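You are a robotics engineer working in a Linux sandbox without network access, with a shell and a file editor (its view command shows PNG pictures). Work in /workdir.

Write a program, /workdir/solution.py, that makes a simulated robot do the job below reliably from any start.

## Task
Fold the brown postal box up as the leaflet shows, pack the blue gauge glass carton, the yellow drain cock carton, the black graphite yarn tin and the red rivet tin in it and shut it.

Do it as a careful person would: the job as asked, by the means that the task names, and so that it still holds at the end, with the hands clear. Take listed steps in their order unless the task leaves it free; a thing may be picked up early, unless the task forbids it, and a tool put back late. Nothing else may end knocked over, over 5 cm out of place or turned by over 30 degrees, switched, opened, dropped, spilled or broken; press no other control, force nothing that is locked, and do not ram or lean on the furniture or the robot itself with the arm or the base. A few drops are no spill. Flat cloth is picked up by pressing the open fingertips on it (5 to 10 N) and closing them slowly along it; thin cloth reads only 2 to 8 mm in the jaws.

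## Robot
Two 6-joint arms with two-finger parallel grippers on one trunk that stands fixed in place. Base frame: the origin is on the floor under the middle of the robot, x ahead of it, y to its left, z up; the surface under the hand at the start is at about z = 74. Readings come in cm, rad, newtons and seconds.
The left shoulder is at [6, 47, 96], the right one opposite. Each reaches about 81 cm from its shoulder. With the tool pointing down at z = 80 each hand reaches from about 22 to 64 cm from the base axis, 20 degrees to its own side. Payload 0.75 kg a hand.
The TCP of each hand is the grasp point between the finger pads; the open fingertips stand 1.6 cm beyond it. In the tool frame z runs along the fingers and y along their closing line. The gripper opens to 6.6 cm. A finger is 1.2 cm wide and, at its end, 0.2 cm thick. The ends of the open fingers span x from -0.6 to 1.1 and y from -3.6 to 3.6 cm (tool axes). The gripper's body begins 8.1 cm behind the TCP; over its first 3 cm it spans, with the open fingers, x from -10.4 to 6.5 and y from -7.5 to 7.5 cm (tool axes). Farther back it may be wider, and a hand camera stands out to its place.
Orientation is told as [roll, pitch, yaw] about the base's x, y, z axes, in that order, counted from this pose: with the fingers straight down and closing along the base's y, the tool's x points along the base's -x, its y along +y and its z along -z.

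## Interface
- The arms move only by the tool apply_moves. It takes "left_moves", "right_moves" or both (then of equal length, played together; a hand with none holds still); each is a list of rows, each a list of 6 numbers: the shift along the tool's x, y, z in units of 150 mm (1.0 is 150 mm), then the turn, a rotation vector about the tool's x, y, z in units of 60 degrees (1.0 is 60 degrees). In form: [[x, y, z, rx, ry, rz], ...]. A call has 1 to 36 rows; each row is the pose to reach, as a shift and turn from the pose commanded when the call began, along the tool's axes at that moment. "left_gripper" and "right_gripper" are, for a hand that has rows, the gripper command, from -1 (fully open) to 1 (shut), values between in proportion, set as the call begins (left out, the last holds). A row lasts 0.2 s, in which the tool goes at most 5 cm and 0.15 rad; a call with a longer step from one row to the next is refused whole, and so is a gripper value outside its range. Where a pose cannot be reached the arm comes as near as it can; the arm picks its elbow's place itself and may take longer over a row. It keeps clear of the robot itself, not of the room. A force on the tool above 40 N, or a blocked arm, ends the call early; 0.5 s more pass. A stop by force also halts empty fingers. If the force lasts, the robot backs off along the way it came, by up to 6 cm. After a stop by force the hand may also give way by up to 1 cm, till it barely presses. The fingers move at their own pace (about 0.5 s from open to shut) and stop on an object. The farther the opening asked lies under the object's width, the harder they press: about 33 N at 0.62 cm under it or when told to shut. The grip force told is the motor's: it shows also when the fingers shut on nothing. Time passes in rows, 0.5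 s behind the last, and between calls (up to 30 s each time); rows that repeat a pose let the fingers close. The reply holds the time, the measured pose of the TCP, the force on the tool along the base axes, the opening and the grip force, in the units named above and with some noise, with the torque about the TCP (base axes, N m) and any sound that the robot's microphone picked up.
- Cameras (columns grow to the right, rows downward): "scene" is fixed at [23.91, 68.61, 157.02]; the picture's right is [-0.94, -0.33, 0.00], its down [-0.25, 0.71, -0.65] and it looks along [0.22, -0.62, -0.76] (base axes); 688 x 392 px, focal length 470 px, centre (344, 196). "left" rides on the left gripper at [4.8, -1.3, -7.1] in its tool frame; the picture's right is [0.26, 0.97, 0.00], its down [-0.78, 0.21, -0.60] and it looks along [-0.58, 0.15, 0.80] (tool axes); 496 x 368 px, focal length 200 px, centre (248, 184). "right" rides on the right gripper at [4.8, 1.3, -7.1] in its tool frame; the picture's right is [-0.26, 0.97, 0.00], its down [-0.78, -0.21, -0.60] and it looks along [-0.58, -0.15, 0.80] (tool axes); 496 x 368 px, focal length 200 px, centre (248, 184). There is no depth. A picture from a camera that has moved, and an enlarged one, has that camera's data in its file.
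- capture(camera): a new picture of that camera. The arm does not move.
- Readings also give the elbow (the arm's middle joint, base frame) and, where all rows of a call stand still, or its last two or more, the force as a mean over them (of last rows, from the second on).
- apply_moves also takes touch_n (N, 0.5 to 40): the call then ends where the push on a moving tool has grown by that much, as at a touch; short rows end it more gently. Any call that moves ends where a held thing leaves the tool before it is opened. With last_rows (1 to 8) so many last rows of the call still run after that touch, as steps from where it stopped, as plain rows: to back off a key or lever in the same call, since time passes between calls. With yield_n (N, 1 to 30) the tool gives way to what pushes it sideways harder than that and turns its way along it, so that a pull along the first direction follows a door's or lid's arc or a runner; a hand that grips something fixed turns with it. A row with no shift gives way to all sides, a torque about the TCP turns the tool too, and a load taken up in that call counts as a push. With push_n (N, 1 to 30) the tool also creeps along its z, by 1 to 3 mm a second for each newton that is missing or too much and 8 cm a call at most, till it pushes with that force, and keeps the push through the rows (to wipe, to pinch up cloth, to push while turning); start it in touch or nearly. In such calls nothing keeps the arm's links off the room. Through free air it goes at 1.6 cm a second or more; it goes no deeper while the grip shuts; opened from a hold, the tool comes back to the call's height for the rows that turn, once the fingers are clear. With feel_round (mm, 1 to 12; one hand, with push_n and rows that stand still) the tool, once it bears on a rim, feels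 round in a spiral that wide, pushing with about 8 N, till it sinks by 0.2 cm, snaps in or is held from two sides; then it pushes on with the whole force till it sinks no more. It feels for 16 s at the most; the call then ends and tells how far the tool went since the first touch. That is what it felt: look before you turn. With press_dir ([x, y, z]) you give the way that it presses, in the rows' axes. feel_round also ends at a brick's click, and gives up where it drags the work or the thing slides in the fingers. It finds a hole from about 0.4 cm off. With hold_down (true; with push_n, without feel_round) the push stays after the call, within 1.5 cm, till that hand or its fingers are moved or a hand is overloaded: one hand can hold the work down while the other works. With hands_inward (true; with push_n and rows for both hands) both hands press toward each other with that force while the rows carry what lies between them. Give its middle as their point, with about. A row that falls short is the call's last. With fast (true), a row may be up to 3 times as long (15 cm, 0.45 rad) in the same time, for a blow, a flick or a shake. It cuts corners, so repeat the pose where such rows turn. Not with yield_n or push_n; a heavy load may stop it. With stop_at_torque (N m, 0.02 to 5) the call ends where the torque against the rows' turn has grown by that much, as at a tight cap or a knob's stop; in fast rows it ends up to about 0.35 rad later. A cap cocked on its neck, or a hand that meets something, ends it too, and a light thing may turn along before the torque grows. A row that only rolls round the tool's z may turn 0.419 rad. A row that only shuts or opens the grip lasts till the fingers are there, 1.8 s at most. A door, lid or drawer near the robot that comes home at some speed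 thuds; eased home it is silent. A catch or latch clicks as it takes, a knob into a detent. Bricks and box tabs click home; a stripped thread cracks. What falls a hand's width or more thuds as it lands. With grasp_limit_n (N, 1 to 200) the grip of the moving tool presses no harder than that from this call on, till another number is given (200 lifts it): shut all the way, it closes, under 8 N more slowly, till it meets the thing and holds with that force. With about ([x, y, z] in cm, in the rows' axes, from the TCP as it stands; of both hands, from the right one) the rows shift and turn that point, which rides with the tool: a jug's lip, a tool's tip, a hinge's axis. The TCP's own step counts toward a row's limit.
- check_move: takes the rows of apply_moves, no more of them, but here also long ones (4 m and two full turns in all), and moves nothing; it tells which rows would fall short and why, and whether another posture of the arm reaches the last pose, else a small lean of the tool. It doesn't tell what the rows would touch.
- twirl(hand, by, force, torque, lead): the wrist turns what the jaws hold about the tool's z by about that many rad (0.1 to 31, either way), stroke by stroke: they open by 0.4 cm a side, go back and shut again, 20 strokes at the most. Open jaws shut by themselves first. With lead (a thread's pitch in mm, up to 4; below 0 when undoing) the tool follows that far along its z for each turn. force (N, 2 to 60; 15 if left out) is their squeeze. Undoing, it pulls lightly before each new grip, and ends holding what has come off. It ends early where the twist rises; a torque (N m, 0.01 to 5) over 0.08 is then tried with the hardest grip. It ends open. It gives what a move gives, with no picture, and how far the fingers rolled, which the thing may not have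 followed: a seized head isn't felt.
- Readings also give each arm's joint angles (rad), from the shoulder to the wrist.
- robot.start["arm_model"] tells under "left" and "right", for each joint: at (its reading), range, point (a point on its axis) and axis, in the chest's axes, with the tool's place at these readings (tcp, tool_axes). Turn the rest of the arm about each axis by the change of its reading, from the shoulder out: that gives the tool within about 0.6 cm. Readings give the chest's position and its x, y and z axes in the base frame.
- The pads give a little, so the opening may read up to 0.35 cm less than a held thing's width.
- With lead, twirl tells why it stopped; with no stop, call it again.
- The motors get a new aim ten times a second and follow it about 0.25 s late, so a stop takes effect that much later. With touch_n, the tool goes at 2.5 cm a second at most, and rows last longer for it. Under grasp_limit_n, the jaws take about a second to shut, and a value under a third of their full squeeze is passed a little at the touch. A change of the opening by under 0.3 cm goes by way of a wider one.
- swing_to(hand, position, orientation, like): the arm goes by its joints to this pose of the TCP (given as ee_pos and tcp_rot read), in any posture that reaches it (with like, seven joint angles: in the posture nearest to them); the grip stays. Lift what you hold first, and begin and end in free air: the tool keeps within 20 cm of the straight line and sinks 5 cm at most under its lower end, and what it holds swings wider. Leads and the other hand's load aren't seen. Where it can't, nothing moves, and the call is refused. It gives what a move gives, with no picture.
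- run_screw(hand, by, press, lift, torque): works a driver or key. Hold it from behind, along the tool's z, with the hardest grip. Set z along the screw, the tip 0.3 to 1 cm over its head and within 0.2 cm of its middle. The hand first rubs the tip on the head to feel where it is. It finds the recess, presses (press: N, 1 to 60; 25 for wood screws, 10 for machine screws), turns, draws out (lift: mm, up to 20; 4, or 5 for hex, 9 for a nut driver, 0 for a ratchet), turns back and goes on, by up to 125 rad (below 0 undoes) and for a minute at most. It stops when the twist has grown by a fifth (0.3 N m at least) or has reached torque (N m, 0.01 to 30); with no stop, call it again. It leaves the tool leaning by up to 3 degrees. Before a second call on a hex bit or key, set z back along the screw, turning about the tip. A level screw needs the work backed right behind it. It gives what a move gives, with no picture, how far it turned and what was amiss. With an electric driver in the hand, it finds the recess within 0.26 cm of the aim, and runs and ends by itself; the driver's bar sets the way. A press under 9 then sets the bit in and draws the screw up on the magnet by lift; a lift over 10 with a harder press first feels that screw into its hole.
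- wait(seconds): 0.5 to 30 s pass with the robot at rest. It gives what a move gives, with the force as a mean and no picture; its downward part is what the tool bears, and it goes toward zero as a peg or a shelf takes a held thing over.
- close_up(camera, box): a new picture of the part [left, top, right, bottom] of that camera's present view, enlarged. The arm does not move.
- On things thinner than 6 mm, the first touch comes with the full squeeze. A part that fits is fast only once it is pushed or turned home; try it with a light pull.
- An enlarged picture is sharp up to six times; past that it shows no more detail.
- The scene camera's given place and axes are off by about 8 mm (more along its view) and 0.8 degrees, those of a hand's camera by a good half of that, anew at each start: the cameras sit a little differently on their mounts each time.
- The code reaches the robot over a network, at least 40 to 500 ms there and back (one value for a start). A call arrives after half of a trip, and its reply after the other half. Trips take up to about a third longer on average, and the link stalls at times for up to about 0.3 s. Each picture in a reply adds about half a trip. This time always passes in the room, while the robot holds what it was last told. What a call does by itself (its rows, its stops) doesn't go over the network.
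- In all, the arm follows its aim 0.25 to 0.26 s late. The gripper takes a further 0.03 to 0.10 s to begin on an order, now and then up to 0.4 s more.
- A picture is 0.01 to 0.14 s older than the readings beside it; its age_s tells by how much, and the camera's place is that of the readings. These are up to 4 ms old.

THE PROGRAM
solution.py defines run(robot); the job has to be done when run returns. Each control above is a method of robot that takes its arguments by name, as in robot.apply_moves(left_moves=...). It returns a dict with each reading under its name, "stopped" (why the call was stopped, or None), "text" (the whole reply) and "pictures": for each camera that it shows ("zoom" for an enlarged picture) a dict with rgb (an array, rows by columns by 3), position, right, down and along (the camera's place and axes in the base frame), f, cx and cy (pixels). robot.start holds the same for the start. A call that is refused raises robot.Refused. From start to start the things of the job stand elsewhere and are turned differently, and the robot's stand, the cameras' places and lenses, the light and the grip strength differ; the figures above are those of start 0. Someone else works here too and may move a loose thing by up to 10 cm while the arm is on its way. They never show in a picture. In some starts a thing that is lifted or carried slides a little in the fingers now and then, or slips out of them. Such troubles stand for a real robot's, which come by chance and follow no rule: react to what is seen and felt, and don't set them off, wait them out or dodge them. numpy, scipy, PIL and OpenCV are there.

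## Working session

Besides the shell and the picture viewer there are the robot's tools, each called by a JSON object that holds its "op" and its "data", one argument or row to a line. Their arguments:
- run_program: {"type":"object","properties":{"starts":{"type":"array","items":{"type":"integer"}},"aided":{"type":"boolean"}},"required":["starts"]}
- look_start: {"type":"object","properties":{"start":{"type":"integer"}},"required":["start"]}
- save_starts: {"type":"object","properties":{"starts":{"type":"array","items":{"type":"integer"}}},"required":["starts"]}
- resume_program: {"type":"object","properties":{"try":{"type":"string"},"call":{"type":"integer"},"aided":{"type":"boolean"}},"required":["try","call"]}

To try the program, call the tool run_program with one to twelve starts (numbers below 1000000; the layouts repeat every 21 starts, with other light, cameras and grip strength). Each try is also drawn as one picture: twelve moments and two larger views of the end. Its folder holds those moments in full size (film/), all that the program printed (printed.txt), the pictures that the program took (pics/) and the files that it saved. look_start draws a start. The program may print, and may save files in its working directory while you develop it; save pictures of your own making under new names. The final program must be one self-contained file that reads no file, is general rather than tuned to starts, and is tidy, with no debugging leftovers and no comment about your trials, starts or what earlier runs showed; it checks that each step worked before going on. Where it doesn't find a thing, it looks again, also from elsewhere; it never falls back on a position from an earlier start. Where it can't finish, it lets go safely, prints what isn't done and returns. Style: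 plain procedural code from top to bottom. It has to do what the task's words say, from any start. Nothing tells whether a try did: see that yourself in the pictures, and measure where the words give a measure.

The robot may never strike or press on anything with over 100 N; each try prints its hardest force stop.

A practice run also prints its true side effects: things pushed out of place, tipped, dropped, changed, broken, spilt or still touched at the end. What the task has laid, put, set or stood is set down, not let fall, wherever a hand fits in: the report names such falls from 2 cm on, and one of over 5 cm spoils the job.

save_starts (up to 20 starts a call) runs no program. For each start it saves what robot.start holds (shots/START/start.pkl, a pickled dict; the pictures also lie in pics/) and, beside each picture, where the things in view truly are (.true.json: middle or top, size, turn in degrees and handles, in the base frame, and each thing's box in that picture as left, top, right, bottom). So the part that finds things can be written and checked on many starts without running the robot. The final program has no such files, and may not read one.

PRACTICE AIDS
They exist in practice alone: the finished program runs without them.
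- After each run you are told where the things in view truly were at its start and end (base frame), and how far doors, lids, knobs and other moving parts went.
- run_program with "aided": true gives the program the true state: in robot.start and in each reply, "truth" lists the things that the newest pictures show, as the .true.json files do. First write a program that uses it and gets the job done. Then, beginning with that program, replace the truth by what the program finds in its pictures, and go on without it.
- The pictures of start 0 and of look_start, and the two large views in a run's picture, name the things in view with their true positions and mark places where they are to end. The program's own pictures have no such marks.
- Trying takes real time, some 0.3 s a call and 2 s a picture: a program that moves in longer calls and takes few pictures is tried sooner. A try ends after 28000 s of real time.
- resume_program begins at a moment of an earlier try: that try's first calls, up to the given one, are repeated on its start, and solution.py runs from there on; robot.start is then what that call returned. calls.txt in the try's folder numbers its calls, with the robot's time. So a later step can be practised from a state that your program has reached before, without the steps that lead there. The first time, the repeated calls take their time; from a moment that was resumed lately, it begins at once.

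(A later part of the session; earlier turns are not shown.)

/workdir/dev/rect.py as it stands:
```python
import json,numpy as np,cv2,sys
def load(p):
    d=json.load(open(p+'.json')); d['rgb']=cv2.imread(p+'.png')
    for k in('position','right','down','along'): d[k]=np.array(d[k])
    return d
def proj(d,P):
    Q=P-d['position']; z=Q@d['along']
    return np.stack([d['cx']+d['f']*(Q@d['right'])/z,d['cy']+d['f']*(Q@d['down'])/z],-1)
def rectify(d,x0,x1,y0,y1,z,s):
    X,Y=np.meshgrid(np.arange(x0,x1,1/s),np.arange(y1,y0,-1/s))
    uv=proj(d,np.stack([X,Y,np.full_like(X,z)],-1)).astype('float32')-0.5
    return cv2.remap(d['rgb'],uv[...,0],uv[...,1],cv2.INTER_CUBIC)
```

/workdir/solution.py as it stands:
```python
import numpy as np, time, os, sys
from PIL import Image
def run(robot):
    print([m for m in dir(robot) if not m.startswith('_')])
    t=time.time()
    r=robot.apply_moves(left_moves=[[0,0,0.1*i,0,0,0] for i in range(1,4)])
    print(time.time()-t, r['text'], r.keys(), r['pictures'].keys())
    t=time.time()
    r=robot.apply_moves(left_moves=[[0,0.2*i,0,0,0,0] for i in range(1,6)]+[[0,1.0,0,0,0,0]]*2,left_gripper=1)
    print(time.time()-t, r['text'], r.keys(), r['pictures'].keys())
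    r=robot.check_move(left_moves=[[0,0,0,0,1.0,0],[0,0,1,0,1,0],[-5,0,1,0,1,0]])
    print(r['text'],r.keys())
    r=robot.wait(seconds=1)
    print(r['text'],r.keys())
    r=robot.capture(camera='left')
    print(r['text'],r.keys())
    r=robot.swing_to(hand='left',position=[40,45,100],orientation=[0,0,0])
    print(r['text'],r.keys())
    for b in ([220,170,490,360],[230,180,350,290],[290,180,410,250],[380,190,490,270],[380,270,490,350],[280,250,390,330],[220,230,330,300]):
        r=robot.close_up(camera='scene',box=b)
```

View /tmp/r.png

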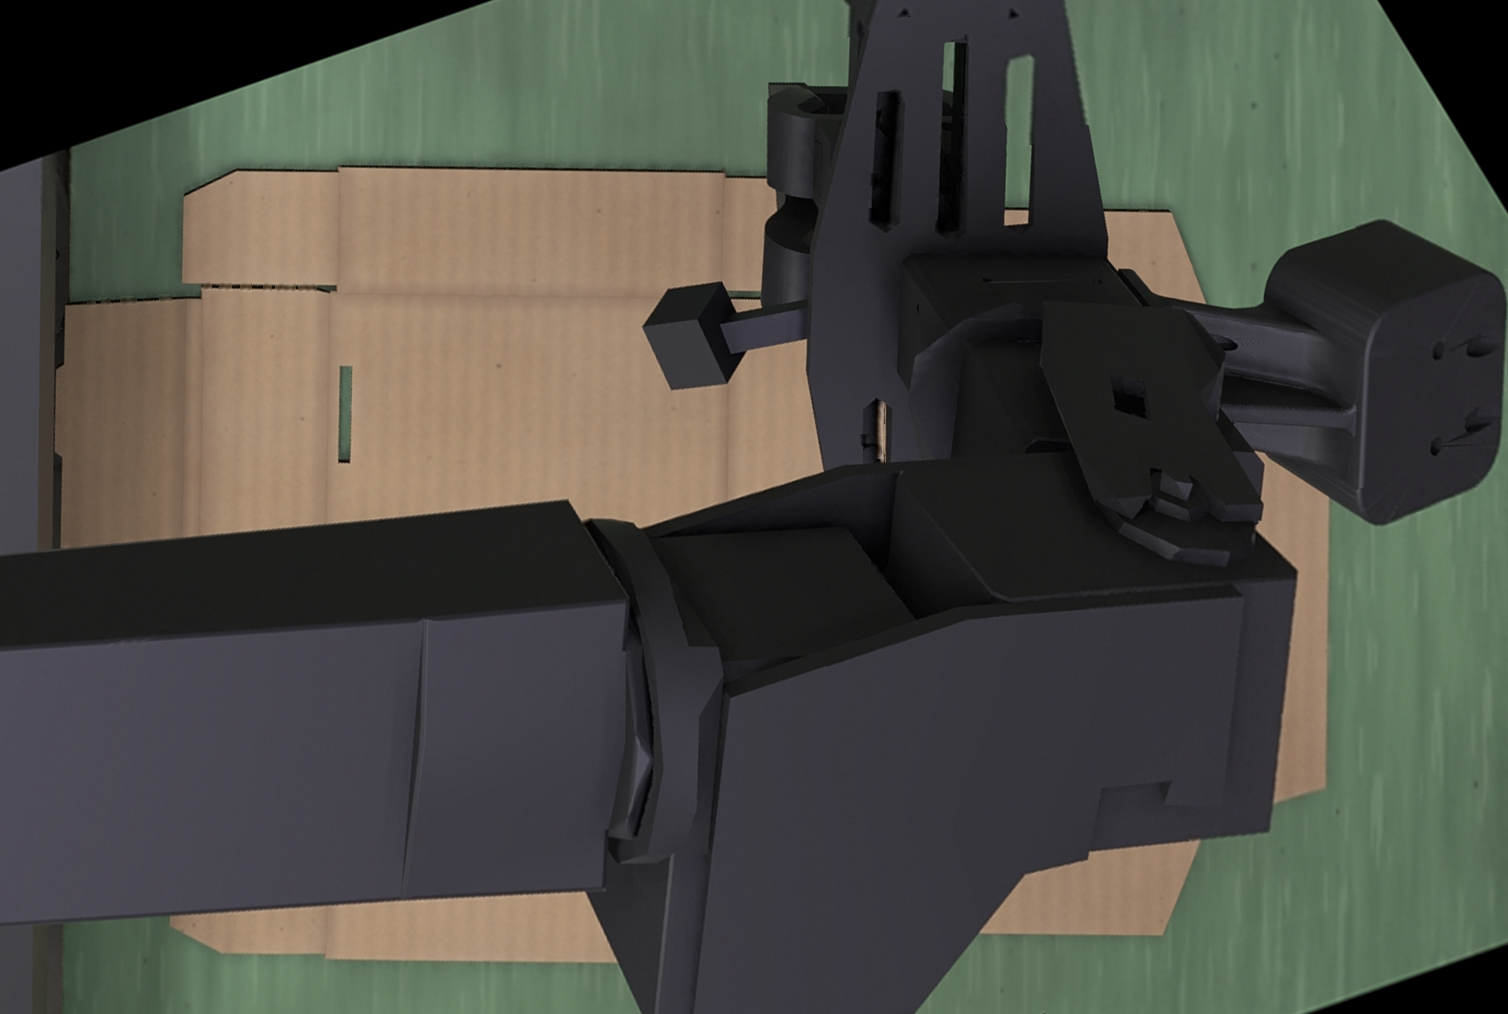

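```bash
cd /workdir; cat > dev/lib0.py <<'E'
import numpy as np, cv2, pickle, time
from scipy.spatial.transform import Rotation as Rot
np.set_printoptions(precision=2,suppress=True,linewidth=200)
HANDS=('left','right')
R0=np.diag([-1.,1.,-1.])
S={'cmd':{},'last':None,'n':0}
LOG=open('log.txt','w')
def log(*a):
    print(*a,file=LOG); LOG.flush()
def rv(v): return Rot.from_rotvec(v).as_matrix()
def logR(R): return Rot.from_matrix(R).as_rotvec()
def rpy(r): return Rot.from_euler('xyz',r).as_matrix()@R0
def to_rpy(R): return Rot.from_matrix(R@R0.T).as_euler('xyz')
def unit(v):
    v=np.asarray(v,float); return v/np.linalg.norm(v)
def frame(z,y):
    z=unit(z); y=np.asarray(y,float); y=unit(y-z*(y@z)); return np.column_stack([np.cross(y,z),y,z])
def read(h,r=None):
    r=r or S['last']; return np.array(r[h+'_ee_pos'],float),rpy(r[h+'_tcp_rot'])
def init(robot):
    S['robot']=robot; S['last']=robot.start
    for h in HANDS: S['cmd'][h]=read(h)
    S['truth']={}
    note(robot.start)
def note(r):
    if 'left_ee_pos' in r: S['last']=r
    for o in r.get('truth',[]) or []: S['truth'][o['name'].replace('brown postal box ','')]=o
    S['seen']=[o['name'].replace('brown postal box ','') for o in r.get('truth',[]) or []]
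    return r
def angles():
    return ' '.join(f"{''.join(w[0] for w in k.split()) if k!='lid' else k}={S['truth'][k]['now']:.0f}" for k in sorted(S['seen']) if 'now' in S['truth'][k])
def status(tag=''):
    r=S['last']; b=S['truth'].get('brown postal box',{})
    log(f"[{tag}] t={r['clock']} stop={r['stopped']} box={b.get('centre')} {b.get('yaw')} tilt={b.get('tilt')} {angles()}", [ (k,v) for k,v in r.items() if not k.startswith(('left','right','chest')) and k not in('stopped','text','clock','pictures','truth','arm_model')] or '')
    for h in S.get('show',HANDS):
        p,R=read(h); pc,Rc=S['cmd'][h]
        log(f"    {h[0]} p={p} off={p-pc} drot={np.degrees(logR(R@Rc.T)).round(1)} F={r.get(h+'_mean force',r[h+'_contact_force'])} w={r[h+'_gripper_width']}")
def densify(paths,step,turn):
    n=len(next(iter(paths.values()))); out={h:[] for h in paths}
    prev={h:S['cmd'][h] for h in paths}
    for i in range(n):
        k=1
        for h in paths:
            (p0,Ra),(p1,Rb)=prev[h],paths[h][i]
            k=max(k,int(np.ceil(np.linalg.norm(p1-p0)/step-1e-6)),int(np.ceil(np.linalg.norm(logR(Ra.T@Rb))/turn-1e-6)))
        for h in paths:
            (p0,Ra),(p1,Rb)=prev[h],paths[h][i]; w=logR(Ra.T@Rb)
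            out[h]+=[(p0+(p1-p0)*j/k,Ra@rv(w*j/k)) for j in range(1,k+1)]
            prev[h]=paths[h][i]
    return out
def move(left=None,right=None,step=3.0,turn=0.14,hold=0,lg=None,rg=None,**kw):
    paths={h:([w] if isinstance(w,tuple) else list(w)) for h,w in(('left',left),('right',right)) if w is not None}
    paths={h:[(np.array(p,float),R) for p,R in w] for h,w in paths.items()}
    rows=densify(paths,step,turn)
    for h in rows: rows[h]+=[rows[h][-1]]*hold
    n=len(next(iter(rows.values())))
    for i in range(0,n,36):
        a=dict(kw)
        for h in rows:
            p0,Ra=S['cmd'][h]
            a[h+'_moves']=[[*(Ra.T@(p-p0)/15).tolist(),*(logR(Ra.T@R)/(np.pi/3)).tolist()] for p,R in rows[h][i:i+36]]
        if lg is not None: a['left_gripper']=lg
        if rg is not None: a['right_gripper']=rg
        r=note(S['robot'].apply_moves(**a))
        for h in rows: S['cmd'][h]=rows[h][i:i+36][-1]
        if r['stopped']:
            for h in rows: S['cmd'][h]=read(h)
            break
    return r
def swing(h,p,R,like=None):
    kw={'like':list(map(float,like))} if like is not None else {}
    r=note(S['robot'].swing_to(hand=h,position=list(map(float,p)),orientation=to_rpy(R).tolist(),**kw))
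    S['cmd'][h]=(np.array(p,float),R); return r
def snap(cam,box=None,name=None):
    rb=S['robot']
    r=note(rb.close_up(camera=cam,box=[int(b) for b in box]) if box is not None else rb.capture(camera=cam))
    pic=r['pictures']['zoom' if box is not None else cam]
    if name:
        cv2.imwrite(name+'.png',pic['rgb'][...,::-1])
        pickle.dump({'pic':pic,'cam':cam,'last':{k:v for k,v in S['last'].items() if k!='pictures'},'cmd':S['cmd'],'truth':S['truth']},open(name+'.pkl','wb'))
    return pic
def proj(d,P):
    Q=np.asarray(P,float)-d['position']; z=Q@d['along']
    return np.stack([d['cx']+d['f']*(Q@d['right'])/z,d['cy']+d['f']*(Q@d['down'])/z],-1)
def scene_zoom(P,half,name):
    d=S.setdefault('scenecam',None) or S['robot'].start['pictures'].get('scene') or snap('scene'); S['scenecam']=d
    u,v=proj(d,P); k=half*d['f']/((np.asarray(P)-d['position'])@d['along'])
    return snap('scene',[max(0,u-k*1.75),max(0,v-k),min(688,u+k*1.75),min(392,v+k)],name)
E
cat > dev/mk.sh <<'E'
#!/bin/sh
cd /workdir; cat "$@" > solution.py
E
chmod +x dev/mk.sh
cat > dev/e1.py <<'E'
def run(robot):
    init(robot)
    swing('left',[25,62,100],rpy([0,0,0]))
    status('away')
    for i,P in enumerate([(22,10),(22,26),(34,8),(34,28),(46,8),(46,28),(59,9),(59,27)]):
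        scene_zoom([*P,74],7.5,f's{i}')
    scene_zoom([41,17,74],19,'sall')
    # look at the left fingers with the right camera
    swing('left',[38,8,92],rpy([0,0,0]))
    Rr=frame([0,1,0],[-1,0,0]); 
    Rr=rv([0.6,0,0])@Rr if False else Rr
    for name,pos,z,y in (('a',[38,-5,91],[0,1,0.6],[1,0,0]),):
        pass
    swing('right',[38,-6,89],frame([0,1,-0.55],[-1,0,0]))
    status('look')
    snap('right',name='f0')
    for i,(yaw,g) in enumerate([(0,-1),(1.57,-1),(1.57,1),(0.8,1),(0,1)]):
        move(left=([38,8,92],rpy([0,0,yaw])),lg=g,hold=2)
        snap('right',name=f'f{i+1}')
        snap('left',name=f'l{i+1}')
        scene_zoom([38,8,96],8,f'g{i+1}')
E
dev/mk.sh dev/lib0.py dev/e1.py
```

```text
(no output)
```

{"op": "run_program", "data": {
  "starts": [0],
  "aided": true
}}

```text
start 0: the program ran to its end; ended at 30 s after 33 calls; force stops 0; side effects: none; picture: runs/005_start0/film.png
truly, at the start (base frame, cm): brown postal box middle [35.5, 17.5, 74.1], turned -90.0 degrees; blue gauge glass carton middle [42.8, -9.0, 76.0], turned -85.0 degrees; brown postal box inside top [35.7, 17.5, 74.3], turned -90.0 degrees; yellow drain cock carton middle [31.1, -9.5, 76.0], turned -85.0 degrees; black graphite yarn tin middle [43.6, -18.1, 75.9], turned -85.0 degrees; red rivet tin middle [31.9, -18.7, 75.9], turned -85.0 degrees; order board middle [36.9, -13.3, 74.5], turned -85.0 degrees; brown postal box front wall middle [25.5, 17.5, 74.1], turned to -0.0 degrees (shut 90.0, open 0.0); brown postal box wall top middle [22.7, 17.6, 74.1], turned to -0.0 degrees (shut 90.0, open 0.0); brown postal box right side middle [35.4, 4.9, 74.1], turned to 0.0 degrees (shut 90.0, open 0.0); brown postal box inner wall middle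 [20.0, 17.6, 74.1], turned to -0.0 degrees (shut 90.0, open 0.0); brown postal box right front ear middle [25.2, 5.0, 74.1], turned to -0.0 degrees (shut 90.0, open 0.0); brown postal box back wall middle [45.6, 17.4, 74.1], turned to -0.0 degrees (shut 90.0, open 0.0); brown postal box left side middle [35.7, 30.0, 74.1], turned to 0.0 degrees (shut 90.0, open 0.0); brown postal box left front ear middle [25.4, 30.1, 74.1], turned to -0.0 degrees (shut 90.0, open 0.0); brown postal box right back ear middle [45.5, 4.8, 74.1], turned to 0.0 degrees (shut 90.0, open 0.0)
truly, at the end (base frame, cm): brown postal box middle [35.5, 17.5, 74.1], turned -90.0 degrees; blue gauge glass carton middle [42.8, -9.0, 76.0], turned -85.0 degrees; brown postal box inside top [35.7, 17.5, 74.3], turned -90.0 degrees; yellow drain cock carton middle [31.1, -9.5, 76.0], turned -85.0 degrees; black graphite yarn tin middle [43.6, -18.1, 75.9], turned -85.0 degrees; red rivet tin middle [31.9, -18.7, 75.9], turned -85.0 degrees; order board middle [36.9, -13.3, 74.5], turned -85.0 degrees; brown postal box right side middle [35.4, 4.9, 74.1], turned to 0.0 degrees (shut 90.0, open 0.0); brown postal box right back ear middle [45.5, 4.8, 74.1], turned to 0.0 degrees (shut 90.0, open 0.0); brown postal box back wall middle [45.6, 17.4, 74.1], turned to -0.0 degrees (shut 90.0, open 0.0); brown postal box right front ear middle [25.2, 5.0, 74.1], turned to -0.0 degrees (shut 90.0, open 0.0); brown postal box front wall middle [25.5, 17.5, 74.1], turned to -0.0 degrees (shut 90.0, open 0.0); brown postal box right lid wing middle [55.4, 5.8, 74.1], turned to 0.0 degrees (shut 90.0, open 0.0); brown postal box wall top middle [22.7, 17.6, 74.1], turned to -0.0 degrees (shut 90.0, open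 0.0); brown postal box lid middle [55.2, 17.3, 74.1], turned to -0.0 degrees (shut 90.0, open 0.0); brown postal box inner wall middle [20.0, 17.6, 74.1], turned to -0.0 degrees (shut 90.0, open 0.0)
truly, parts that move: brown postal box front wall turns from 90 (shut) to 0 (open) degrees: -0 at the start, -0 to -0 on the way, -0 at the end; brown postal box wall top turns from 90 (shut) to 0 (open) degrees: -0 at the start, -0 to -0 on the way, -0 at the end; brown postal box right side turns from 90 (shut) to 0 (open) degrees: 0 at the start, 0 to 0 on the way, 0 at the end; brown postal box inner wall turns from 90 (shut) to 0 (open) degrees: -0 at the start, -0 to -0 on the way, -0 at the end; brown postal box right front ear turns from 90 (shut) to 0 (open) degrees: -0 at the start, -0 to -0 on the way, -0 at the end; brown postal box back wall turns from 90 (shut) to 0 (open) degrees: -0 at the start, -0 to -0 on the way, -0 at the end; brown postal box left side turns from 90 (shut) to 0 (open) degrees: 0 at the start, 0 to 0 on the way, 0 at the end; brown postal box left front ear turns from 90 (shut) to 0 (open) degrees: -0 at the start, -0 to -0 on the way, -0 at the end
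```

```bash
cd /workdir; cat runs/005_start0/log.txt; cat > dev/mont.py <<'E'
import sys,cv2,numpy as np
# usage: mont.py dir cols scale names...
d=sys.argv[1]; cols=int(sys.argv[2]); sc=float(sys.argv[3]); ims=[]
for n in sys.argv[4:]:
    im=cv2.imread(f'{d}/{n}.png')
    if im is None: continue
    im=(255*(im/255.)**0.75).astype('uint8')
    im=cv2.resize(im,None,fx=sc,fy=sc,interpolation=cv2.INTER_AREA)
    cv2.putText(im,n,(4,14),0,0.5,(0,255,255),1); ims.append(im)
H=max(i.shape[0] for i in ims); W=max(i.shape[1] for i in ims)
ims=[cv2.copyMakeBorder(i,0,H-i.shape[0],0,W-i.shape[1],0) for i in ims]
while len(ims)%cols: ims.append(ims[0]*0)
cv2.imwrite('/tmp/m.png',np.vstack([np.hstack(ims[i:i+cols]) for i in range(0,len(ims),cols)]))
E
python3 dev/mont.py runs/005_start0 3 0.85 f1 f2 f3 g1 g2 g3 l1 l3 l5
python3 - <<'E'
import sys,pickle; sys.path.insert(0,'/workdir/dev')
from rect import *
out=None
for i in ['all']+list(range(8)):
    d=pickle.load(open(f'/workdir/runs/005_start0/s{i}.pkl','rb'))['pic']; d['rgb']=d['rgb'][...,::-1].copy()
    im=rectify(d,14,68,0,35,74.25,28)
    if out is None: out=im
    else:
        m=cv2.erode((im.sum(2)>0).astype('uint8'),np.ones((9,9)))>0
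        out[m]=im[m]
cv2.imwrite('/tmp/r.png',out)
E
```

```text
[away] t=2.6 stop=None box=[35.5, 17.5, 74.1] -90.0 tilt=0 bw=-0 fw=-0 lfe=-0 ls=0 rbe=0 rfe=-0 rlw=0 rs=0 wt=-0 
    l p=[25.09 61.99 99.64] off=[ 0.09 -0.01 -0.36] drot=[-0.7  0.7  0.1] F=[7.4, 5.8, 2.9] w=6.61
    r p=[ 37.21 -18.63  97.51] off=[ 0.   -0.01  0.  ] drot=[-0.  -0.  -0.1] F=[-1.6, -1.6, -0.2] w=6.61
[look] t=11.8 stop=None box=[35.5, 17.5, 74.1] -90.0 tilt=0 bw=-0 fw=-0 iw=-0 lid=-0 rbe=0 rfe=-0 rlw=0 rs=0 wt=-0 
    l p=[37.71  8.24 91.29] off=[-0.29  0.24 -0.71] drot=[ 0.8  0.7 -0.3] F=[-8.6, 10.7, -1.2] w=6.61
    r p=[37.9  -6.01 88.81] off=[-0.1  -0.01 -0.19] drot=[-0.3  0.3  0.2] F=[2.4, 0.4, 4.8] w=6.61
```

View /tmp/r.png

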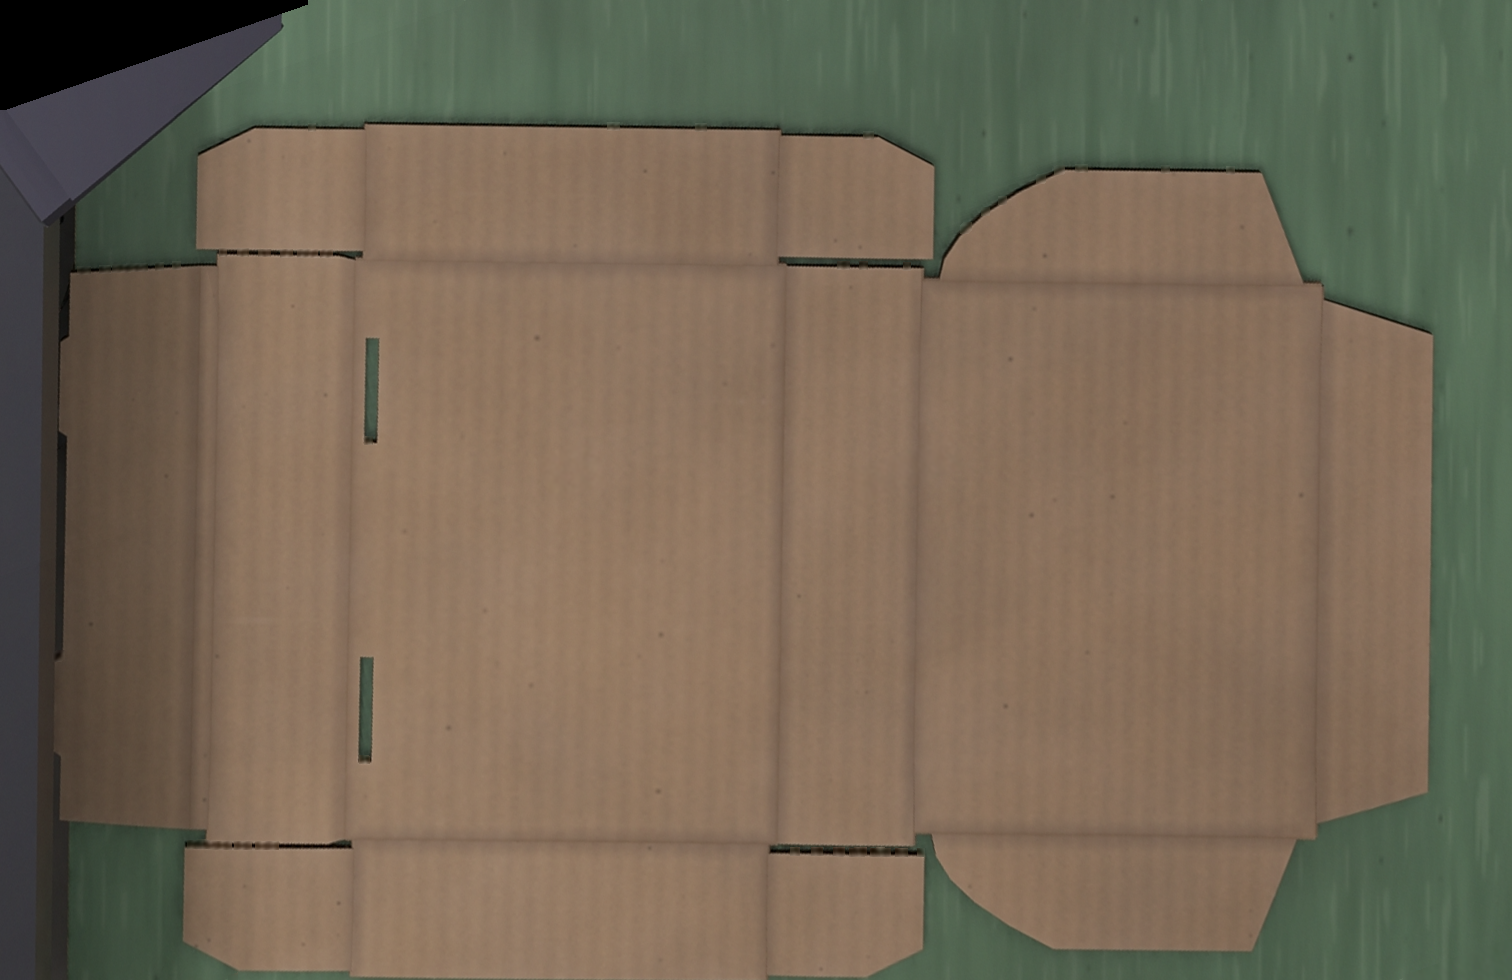

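View /tmp/m.png

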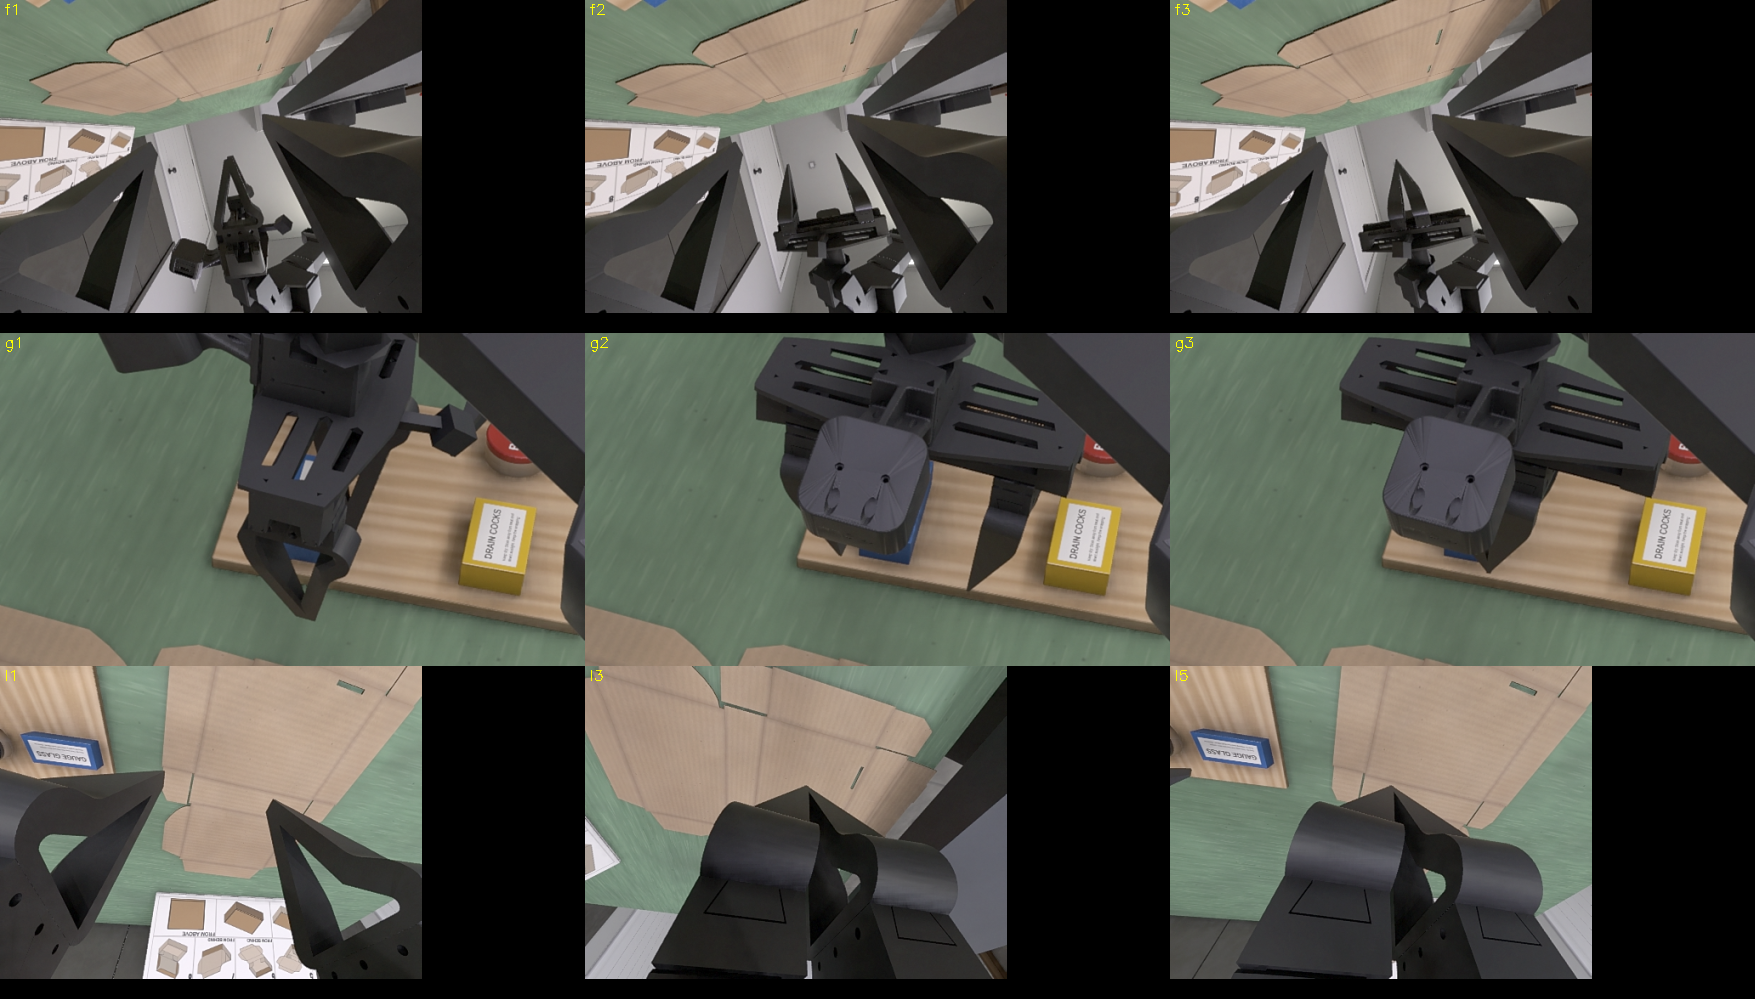

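```bash
cd /workdir; cat > dev/e2.py <<'E'
def tip_pose(tip,R,y=0.0,x=0.25):
    return (np.array(tip,float)-R@np.array([x,y,1.6]),R)
def run(robot):
    init(robot)
    # right holds
    d=unit([29.5,58,0]); t=np.radians(35)
    Rr=frame(d*np.sin(t)+[0,0,-np.cos(t)],[-d[1],d[0],0])
    phi=np.radians(45)
    Rl=frame([0,-np.cos(phi),-np.sin(phi)],[0,np.sin(phi),-np.cos(phi)])  # +y finger is lower
    log(Rl)
    swing('left',*tip_pose([35.6,37,82],Rl,3.4))
    status('l')
    move(right=tip_pose([35.5,11.5,82],Rr),rg=1)
    move(right=tip_pose([35.5,11.5,77],Rr),step=1.5,hold=1)
    status('r above')
    for z in (76,75,74.5,74,73.5,73):
        r=move(right=tip_pose([35.5,11.5,z],Rr),step=1,hold=2); status(f'r {z}')
    for z in (78,76,75,74.5,74,73.5,73):
        r=move(left=tip_pose([35.6,35.5,z],Rl,3.4),step=1,hold=2); status(f'l {z}')
    scene_zoom([35.6,30,76],7,'a0'); snap('left',name='b0'); snap('right',name='c0')
    S['show']=['left']
    for i,y in enumerate((33.5,32.5,31.5,30.5,29.5)):
        r=move(left=tip_pose([35.6,y,73.2],Rl,3.4),step=0.5,hold=2); status(f'l y{y}')
        scene_zoom([35.6,30,76],7,f'a{i+1}'); snap('left',name=f'b{i+1}'); status()
E
dev/mk.sh dev/lib0.py dev/e2.py
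```

```text
(no output)
```

{"op": "run_program", "data": {
  "starts": [0],
  "aided": true
}}

```text
start 0: the program ran to its end; ended at 40 s after 34 calls; force stops 6, the hardest at 56 N; side effects: none; picture: runs/006_start0/film.png
truly, at the start (base frame, cm): brown postal box middle [35.5, 17.5, 74.1], turned -90.0 degrees; blue gauge glass carton middle [42.8, -9.0, 76.0], turned -85.0 degrees; brown postal box inside top [35.7, 17.5, 74.3], turned -90.0 degrees; yellow drain cock carton middle [31.1, -9.5, 76.0], turned -85.0 degrees; black graphite yarn tin middle [43.6, -18.1, 75.9], turned -85.0 degrees; red rivet tin middle [31.9, -18.7, 75.9], turned -85.0 degrees; order board middle [36.9, -13.3, 74.5], turned -85.0 degrees; brown postal box front wall middle [25.5, 17.5, 74.1], turned to -0.0 degrees (shut 90.0, open 0.0); brown postal box wall top middle [22.7, 17.6, 74.1], turned to -0.0 degrees (shut 90.0, open 0.0); brown postal box right side middle [35.4, 4.9, 74.1], turned to 0.0 degrees (shut 90.0, open 0.0); brown postal box inner wall middle [20.0, 17.6, 74.1], turned to -0.0 degrees (shut 90.0, open 0.0); brown postal box right front ear middle [25.2, 5.0, 74.1], turned to -0.0 degrees (shut 90.0, open 0.0); brown postal box back wall middle [45.6, 17.4, 74.1], turned to -0.0 degrees (shut 90.0, open 0.0); brown postal box left side middle [35.7, 30.0, 74.1], turned to 0.0 degrees (shut 90.0, open 0.0); brown postal box left front ear middle [25.4, 30.1, 74.1], turned to -0.0 degrees (shut 90.0, open 0.0); brown postal box right back ear middle [45.5, 4.8, 74.1], turned to 0.0 degrees (shut 90.0, open 0.0)
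truly, at the end (base frame, cm): brown postal box middle [35.9, 18.1, 74.1], turned -91.0 degrees; blue gauge glass carton middle [42.8, -9.0, 76.0], turned -85.0 degrees; brown postal box inside top [36.0, 18.1, 74.3], turned -91.0 degrees; yellow drain cock carton middle [31.1, -9.5, 76.0], turned -85.0 degrees; black graphite yarn tin middle [43.6, -18.1, 75.9], turned -85.0 degrees; brown postal box left side middle [36.0, 30.7, 74.2], turned to 0.0 degrees (shut 90.0, open 0.0); brown postal box right side middle [35.7, 5.5, 74.2], turned to 0.0 degrees (shut 90.0, open 0.0); brown postal box left front ear middle [25.7, 30.8, 74.2], turned to -0.0 degrees (shut 90.0, open 0.0); brown postal box left back ear middle [46.0, 30.6, 74.2], turned to 0.1 degrees (shut 90.0, open 0.0); brown postal box front wall middle [25.8, 18.2, 74.2], turned to 0.0 degrees (shut 90.0, open 0.0); brown postal box right front ear middle [25.5, 5.7, 74.2], turned to 0.0 degrees (shut 90.0, open 0.0); brown postal box back wall middle [45.9, 18.0, 74.1], turned to 0.0 degrees (shut 90.0, open 0.0); brown postal box right back ear middle [45.8, 5.5, 74.2], turned to 0.0 degrees (shut 90.0, open 0.0); brown postal box left lid wing middle [55.9, 29.4, 74.1], turned to -0.0 degrees (shut 90.0, open 0.0); brown postal box lid middle [55.5, 17.9, 74.1], turned to -0.0 degrees (shut 90.0, open 0.0); brown postal box right lid wing middle [55.7, 6.4, 74.2], turned to 0.0 degrees (shut 90.0, open 0.0)
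truly, parts that move: brown postal box front wall turns from 90 (shut) to 0 (open) degrees: -0 at the start, -0 to -0 on the way, 0 at the end; brown postal box wall top turns from 90 (shut) to 0 (open) degrees: -0 at the start, -0 to -0 on the way, -0 at the end; brown postal box right side turns from 90 (shut) to 0 (open) degrees: 0 at the start, 0 to 0 on the way, 0 at the end; brown postal box inner wall turns from 90 (shut) to 0 (open) degrees: -0 at the start, -0 to -0 on the way, -0 at the end; brown postal box right front ear turns from 90 (shut) to 0 (open) degrees: -0 at the start, -0 to -0 on the way, 0 at the end; brown postal box back wall turns from 90 (shut) to 0 (open) degrees: -0 at the start, -0 to -0 on the way, 0 at the end; brown postal box left side turns from 90 (shut) to 0 (open) degrees: 0 at the start, 0 to 0 on the way, 0 at the end; brown postal box left front ear turns from 90 (shut) to 0 (open) degrees: -0 at the start, -0 to -0 on the way, -0 at the end
```

```bash
cd /workdir; D=$(ls -d runs/* | tail -1); cut -c1-170 $D/log.txt; python3 dev/mont.py $D 3 0.8 a0 a2 a3 a5 b0 b2 b3 b5 c0
```

```text
[[-1.    0.    0.  ]
 [ 0.    0.71 -0.71]
 [-0.   -0.71 -0.71]]
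[l] t=2.1 stop=None box=[35.5, 17.5, 74.1] -90.0 tilt=0 bw=-0 fw=-0 iw=-0 lbe=0 lfe=-0 llw=0 ls=0 lid=-0 wt=-0 
    l p=[35.8  35.77 85.43] off=[-0.05  0.04 -0.11] drot=[ 0.3  0.4 -0.3] F=[3.4, 1.0, 2.5] w=6.61
    r p=[ 37.21 -18.63  97.51] off=[ 0.   -0.01  0.  ] drot=[-0.  -0.  -0.1] F=[-1.7, -1.7, -0.2] w=6.61
[r above] t=6.9 stop=None box=[35.5, 17.5, 74.1] -90.0 tilt=0 bw=-0 fw=-0 iw=-0 lbe=0 lfe=-0 ls=0 rbe=0 rfe=-0 rs=0 wt=-0 
    l p=[35.75 35.75 85.38] off=[-0.1   0.02 -0.16] drot=[ 0.3  0.5 -0.1] F=[2.8, 1.3, 2.8] w=6.61
    r p=[35.39 10.57 78.46] off=[ 0.21 -0.29  0.01] drot=[-0.4 -0.3 -0.3] F=[-6.1, -11.5, 5.0] w=0.0
[r 76] t=8.3 stop=None box=[35.5, 17.5, 74.1] -90.0 tilt=0 bw=-0 fw=-0 iw=-0 lbe=0 lfe=-0 ls=0 rbe=0 rfe=-0 rs=0 wt=-0 
    l p=[35.73 35.75 85.36] off=[-0.12  0.02 -0.18] drot=[ 0.3  0.5 -0.1] F=[2.71, 1.27, 2.41] w=6.61
    r p=[35.41 10.63 77.5 ] off=[ 0.23 -0.23  0.05] drot=[-0.4 -0.3 -0.3] F=[-6.89, -14.5, 4.62] w=0.0
[r 75] t=9.7 stop=None box=[35.5, 17.5, 74.1] -90.0 tilt=0 bw=-0 fw=-0 iw=-0 lbe=0 lfe=-0 ls=0 rbe=0 rfe=-0 rs=0 wt=-0 
    l p=[35.71 35.75 85.35] off=[-0.14  0.02 -0.19] drot=[ 0.3  0.6 -0.1] F=[2.32, 0.69, 2.08] w=6.61
    r p=[35.36 10.56 76.38] off=[ 0.18 -0.3  -0.07] drot=[-0.7 -0.1 -0.2] F=[-6.66, -13.38, 5.46] w=0.0
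[r 74.5] t=11.0 stop=None box=[35.5, 17.5, 74.1] -90.0 tilt=0 bw=-0 fw=-0 iw=-0 lbe=0 lfe=-0 ls=0 rbe=0 rfe=-0 rs=0 wt=-0 
    l p=[35.7  35.75 85.34] off=[-0.15  0.02 -0.2 ] drot=[ 0.3  0.6 -0.1] F=[2.31, 0.79, 2.28] w=6.61
    r p=[35.35 10.55 75.92] off=[ 0.17 -0.31 -0.03] drot=[-0.7 -0.1 -0.2] F=[-6.13, -13.74, 5.16] w=0.0
[r 74] t=12.4 stop=None box=[35.6, 17.6, 74.1] -91.0 tilt=0 bw=0 fw=0 iw=-0 lbe=0 lfe=-0 ls=0 rbe=0 rfe=0 rs=0 wt=-0 
    l p=[35.68 35.76 85.32] off=[-0.17  0.03 -0.22] drot=[ 0.3  0.6 -0.1] F=[1.51, 0.48, 1.8] w=6.61
    r p=[35.43 10.71 75.77] off=[ 0.25 -0.15  0.32] drot=[-0.4 -0.3 -0.3] F=[-6.7, -13.75, 7.37] w=0.0
[r 73.5] t=13.7 stop=None box=[35.7, 17.8, 74.1] -91.0 tilt=0 bw=0 fw=0 iw=-0 lbe=0 lfe=0 ls=0 rbe=0 rfe=0 rs=0 wt=-0 
    l p=[35.67 35.76 85.31] off=[-0.18  0.03 -0.23] drot=[ 0.3  0.6 -0.1] F=[1.33, 0.62, 1.46] w=6.61
    r p=[35.57 10.93 75.77] off=[0.39 0.07 0.82] drot=[ 0.2 -0.6 -0.3] F=[-6.73, -14.18, 10.06] w=0.0
[r 73] t=15.1 stop=None box=[35.8, 18.0, 74.1] -91.0 tilt=0 bw=0 fw=0 iw=-0 lbe=0 lfe=0 ls=0 rbe=0 rfe=0 rs=0 wt=-0 
    l p=[35.66 35.76 85.3 ] off=[-0.19  0.03 -0.24] drot=[ 0.3  0.7 -0.1] F=[1.36, 0.42, 2.04] w=6.61
    r p=[35.66 11.14 75.73] off=[0.48 0.28 1.28] drot=[ 0.6 -0.8 -0.3] F=[-6.78, -13.92, 12.99] w=0.0
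[l 78] t=17.2 stop=None box=[35.8, 18.0, 74.1] -91.0 tilt=0 bw=0 fw=0 iw=-0 lbe=0 lfe=0 ls=0 rbe=0 rfe=0 rs=0 wt=-0 
    l p=[35.84 34.39 81.47] off=[-0.01  0.16 -0.07] drot=[0.3 0.3 0.1] F=[2.33, 1.21, 4.26] w=6.61
    r p=[35.67 11.17 75.73] off=[0.49 0.31 1.28] drot=[ 0.7 -0.8 -0.3] F=[-5.8, -12.43, 12.43] w=0.0
[l 76] t=18.8 stop=None box=[35.8, 18.0, 74.1] -91.0 tilt=0 bw=0 fw=0 iw=-0 lbe=0 lfe=0 ls=0 rbe=0 rfe=0 rs=0 wt=-0 
    l p=[35.68 34.35 79.53] off=[-0.17  0.12 -0.01] drot=[0.3 0.4 0.1] F=[1.15, 0.57, 4.34] w=6.61
    r p=[35.68 11.18 75.73] off=[0.5  0.32 1.28] drot=[ 0.7 -0.8 -0.3] F=[-5.62, -11.5, 12.41] w=0.0
[l 75] t=20.1 stop=None box=[35.8, 18.1, 74.1] -91.0 tilt=0 bw=0 fw=0 iw=-0 lbe=0 lfe=-0 ls=0 rbe=0 rfe=0 rs=0 wt=-0 
    l p=[35.52 34.33 78.46] off=[-0.33  0.1  -0.08] drot=[ 0.2  0.6 -0. ] F=[-1.41, 0.56, 4.84] w=6.61
    r p=[35.67 11.2  75.74] off=[0.49 0.34 1.29] drot=[ 0.7 -0.8 -0.3] F=[-4.91, -10.59, 11.79] w=0.0
[l 74.5] t=21.5 stop=None box=[35.8, 18.1, 74.1] -91.0 tilt=0 bw=0 fw=0 iw=-0 lbe=0 lfe=-0 ls=0 rbe=0 rfe=0 rs=0 wt=-0 
    l p=[35.44 34.28 77.92] off=[-0.41  0.05 -0.12] drot=[0.2 0.8 0.1] F=[-3.05, 1.06, 5.07] w=6.61
    r p=[35.67 11.21 75.74] off=[0.49 0.35 1.29] drot=[ 0.8 -0.9 -0.3] F=[-4.91, -9.71, 12.0] w=0.0
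[l 74] t=22.9 stop=None box=[35.8, 18.1, 74.1] -91.0 tilt=0 bw=0 fw=0 iw=-0 lbe=0 lfe=-0 ls=0 rbe=0 rfe=0 rs=0 wt=-0 
    l p=[35.43 34.34 77.61] off=[-0.42  0.11  0.07] drot=[0.1 0.9 0.4] F=[-8.08, 2.78, 14.34] w=6.49
    r p=[35.69 11.22 75.73] off=[0.51 0.36 1.28] drot=[ 0.8 -0.9 -0.3] F=[-4.61, -9.69, 11.18] w=0.0
[l 73.5] t=24.2 stop=None box=[35.8, 18.1, 74.1] -91.0 tilt=0 bw=0 fw=0 iw=-0 lbe=0 lfe=-0 ls=0 rbe=0 rfe=0 rs=0 wt=-0 
    l p=[35.49 34.41 77.56] off=[-0.36  0.18  0.52] drot=[-0.4  1.3  1. ] F=[-13.05, 5.02, 26.99] w=6.39
    r p=[35.71 11.22 75.72] off=[0.53 0.36 1.27] drot=[ 0.8 -0.9 -0.3] F=[-4.41, -10.06, 11.72] w=0.0
[l 73] t=25.4 stop=stopped in row 3 (left hand): the force on the tool passed its limit at 40 N (the readings are from after the stop); the commanded pose is now the meas
    l p=[35.51 34.4  77.68] off=[0. 0. 0.] drot=[0. 0. 0.] F=[-15.43, 7.34, 36.96] w=6.49
    r p=[35.7  11.25 75.74] off=[0.52 0.39 1.29] drot=[ 0.7 -0.8 -0.3] F=[-4.3, -9.4, 10.86] w=0.0
[l y33.5] t=28.2 stop=stopped in row 5 (left hand): the force on the tool passed its limit at 55 N (the readings are from after the stop); the commanded pose is now the m
    l p=[35.63 34.36 77.69] off=[0. 0. 0.] drot=[0. 0. 0.] F=[-0.9, 0.1, 3.2] w=6.58
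[] t=28.2 stop=stopped in row 5 (left hand): the force on the tool passed its limit at 55 N (the readings are from after the stop); the commanded pose is now the measured
    l p=[35.63 34.36 77.69] off=[0. 0. 0.] drot=[0. 0. 0.] F=[-0.9, 0.1, 3.2] w=6.58
[l y32.5] t=30.8 stop=stopped in row 6 (left hand): the force on the tool passed its limit at 56 N (the readings are from after the stop); the commanded pose is now the m
    l p=[35.71 34.33 77.7 ] off=[0. 0. 0.] drot=[0. 0. 0.] F=[-2.5, -0.9, 2.1] w=6.56
[] t=30.8 stop=stopped in row 6 (left hand): the force on the tool passed its limit at 56 N (the readings are from after the stop); the commanded pose is now the measured
    l p=[35.71 34.33 77.7 ] off=[0. 0. 0.] drot=[0. 0. 0.] F=[-2.5, -0.9, 2.1] w=6.56
[l y31.5] t=33.6 stop=stopped in row 7 (left hand): the force on the tool passed its limit at 51 N (the readings are from after the stop); the commanded pose is now the m
    l p=[35.89 34.25 77.69] off=[0. 0. 0.] drot=[0. 0. 0.] F=[-2.8, -1.2, 1.6] w=6.56
[] t=33.6 stop=stopped in row 7 (left hand): the force on the tool passed its limit at 51 N (the readings are from after the stop); the commanded pose is now the measured
    l p=[35.89 34.25 77.69] off=[0. 0. 0.] drot=[0. 0. 0.] F=[-2.8, -1.2, 1.6] w=6.56
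[l y30.5] t=36.4 stop=stopped in row 7 (left hand): the force on the tool passed its limit at 48 N (the readings are from after the stop); the commanded pose is now the m
    l p=[36.1  33.9  77.68] off=[0. 0. 0.] drot=[0. 0. 0.] F=[-1.1, -1.1, -1.1] w=6.55
[] t=36.4 stop=stopped in row 7 (left hand): the force on the tool passed its limit at 48 N (the readings are from after the stop); the commanded pose is now the measured
    l p=[36.1  33.9  77.68] off=[0. 0. 0.] drot=[0. 0. 0.] F=[-1.1, -1.1, -1.1] w=6.55
[l y29.5] t=39.1 stop=stopped in row 7 (left hand): the force on the tool passed its limit at 48 N (the readings are from after the stop); the commanded pose is now the m
    l p=[36.17 33.87 77.66] off=[0. 0. 0.] drot=[0. 0. 0.] F=[-0.7, -0.6, 1.2] w=6.55
[] t=39.1 stop=stopped in row 7 (left hand): the force on the tool passed its limit at 48 N (the readings are from after the stop); the commanded pose is now the measured
    l p=[36.17 33.87 77.66] off=[0. 0. 0.] drot=[0. 0. 0.] F=[-0.7, -0.6, 1.2] w=6.55
```

View /tmp/m.png

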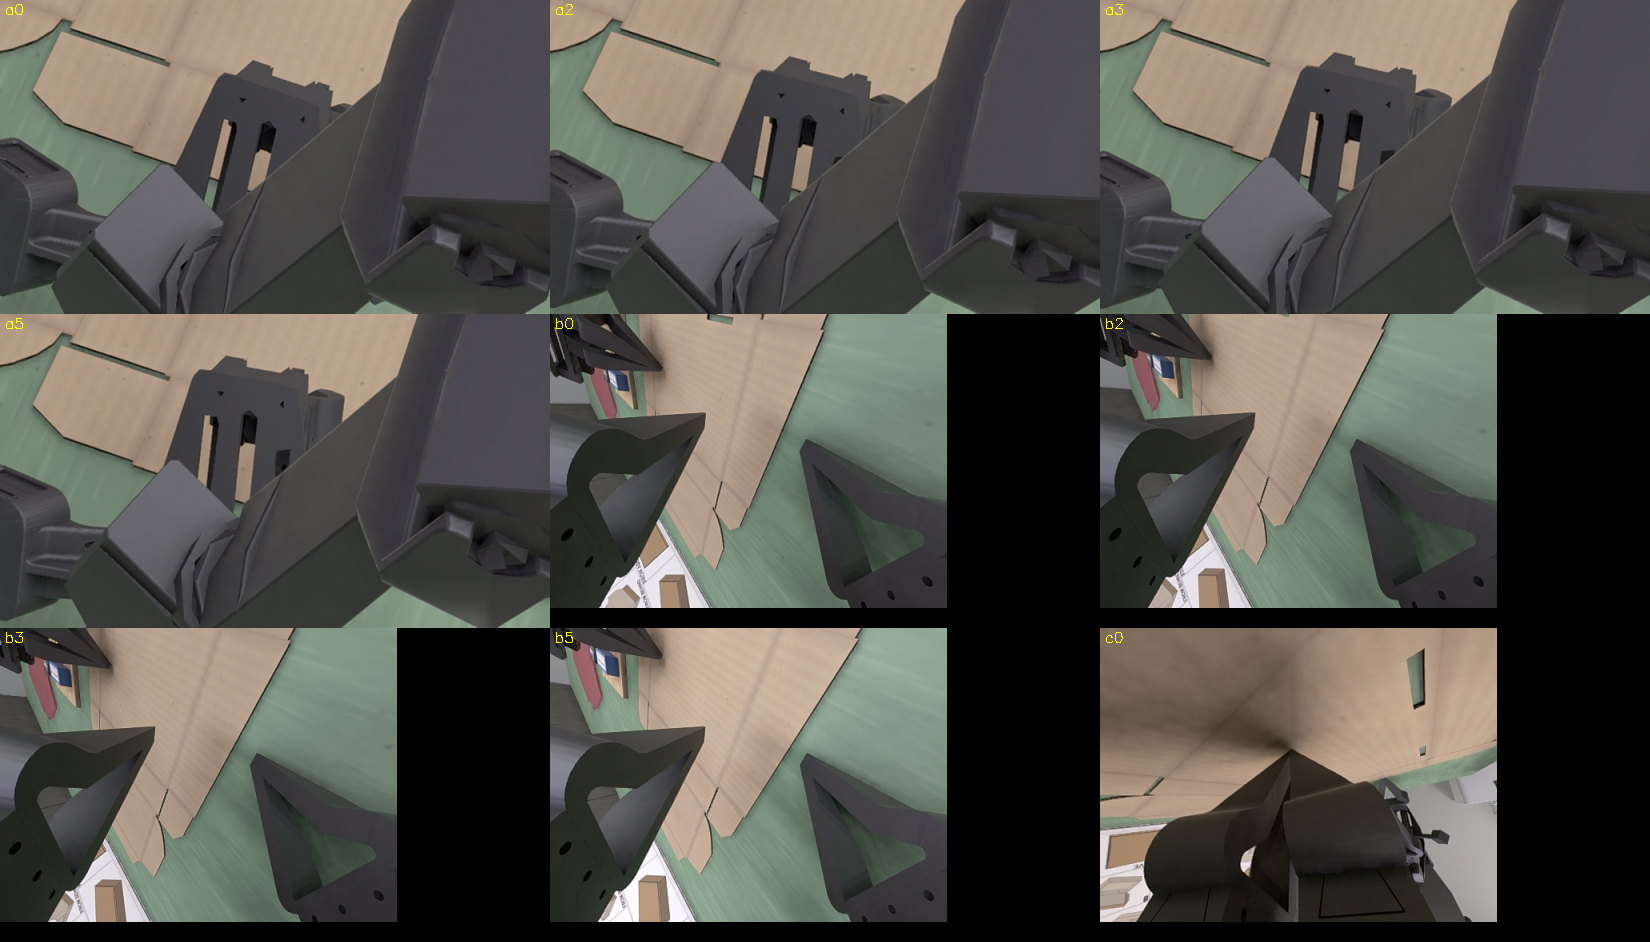

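```bash
cd /workdir; python3 - <<'E'
s=open('dev/lib0.py').read()
s=s.replace("stop={r['stopped']} box","stop={(r['stopped'] or '')[:60]} box")
s+='''
def tip_pose(tip,R,y=0.0,x=0.25):
    return (np.array(tip,float)-R@np.array([x,y,1.6]),R)
'''
open('dev/lib0.py','w').write(s)
E
cat > dev/e2.py <<'E'
def run(robot):
    init(robot)
    d=unit([29.5,58,0]); t=np.radians(35)
    Rr=frame(d*np.sin(t)+[0,0,-np.cos(t)],[-d[1],d[0],0])
    phi=np.radians(40)
    Rl=frame([0,-np.cos(phi),-np.sin(phi)],[0,np.sin(phi),-np.cos(phi)])  # +y finger is lower
    swing('left',*tip_pose([35.6,37,82],Rl,3.4))
    move(right=tip_pose([35.5,11.5,82],Rr),rg=1)
    move(right=[tip_pose([35.5,11.5,75],Rr),tip_pose([35.3,11.1,73.2],Rr)],step=1.0,hold=1)
    status('r')
    S['show']=['left']
    move(left=tip_pose([35.6,34.5,75],Rl,3.4),step=2,hold=2); status('l')
    for z in (74.5,74.3,74.15,74.05):
        r=move(left=tip_pose([35.6,34.5,z],Rl,3.4),step=1,hold=2); status(f'l {z}')
    snap('left',name='b0')
    for i,y in enumerate((33.5,33,32.5,32,31.5,30.5)):
        r=move(left=tip_pose([35.6,y,74.05],Rl,3.4),step=0.25,hold=2)
        snap('left',name=f'b{i+1}'); status(f'l y{y}')
E
dev/mk.sh dev/lib0.py dev/e2.py
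```

```text
(no output)
```

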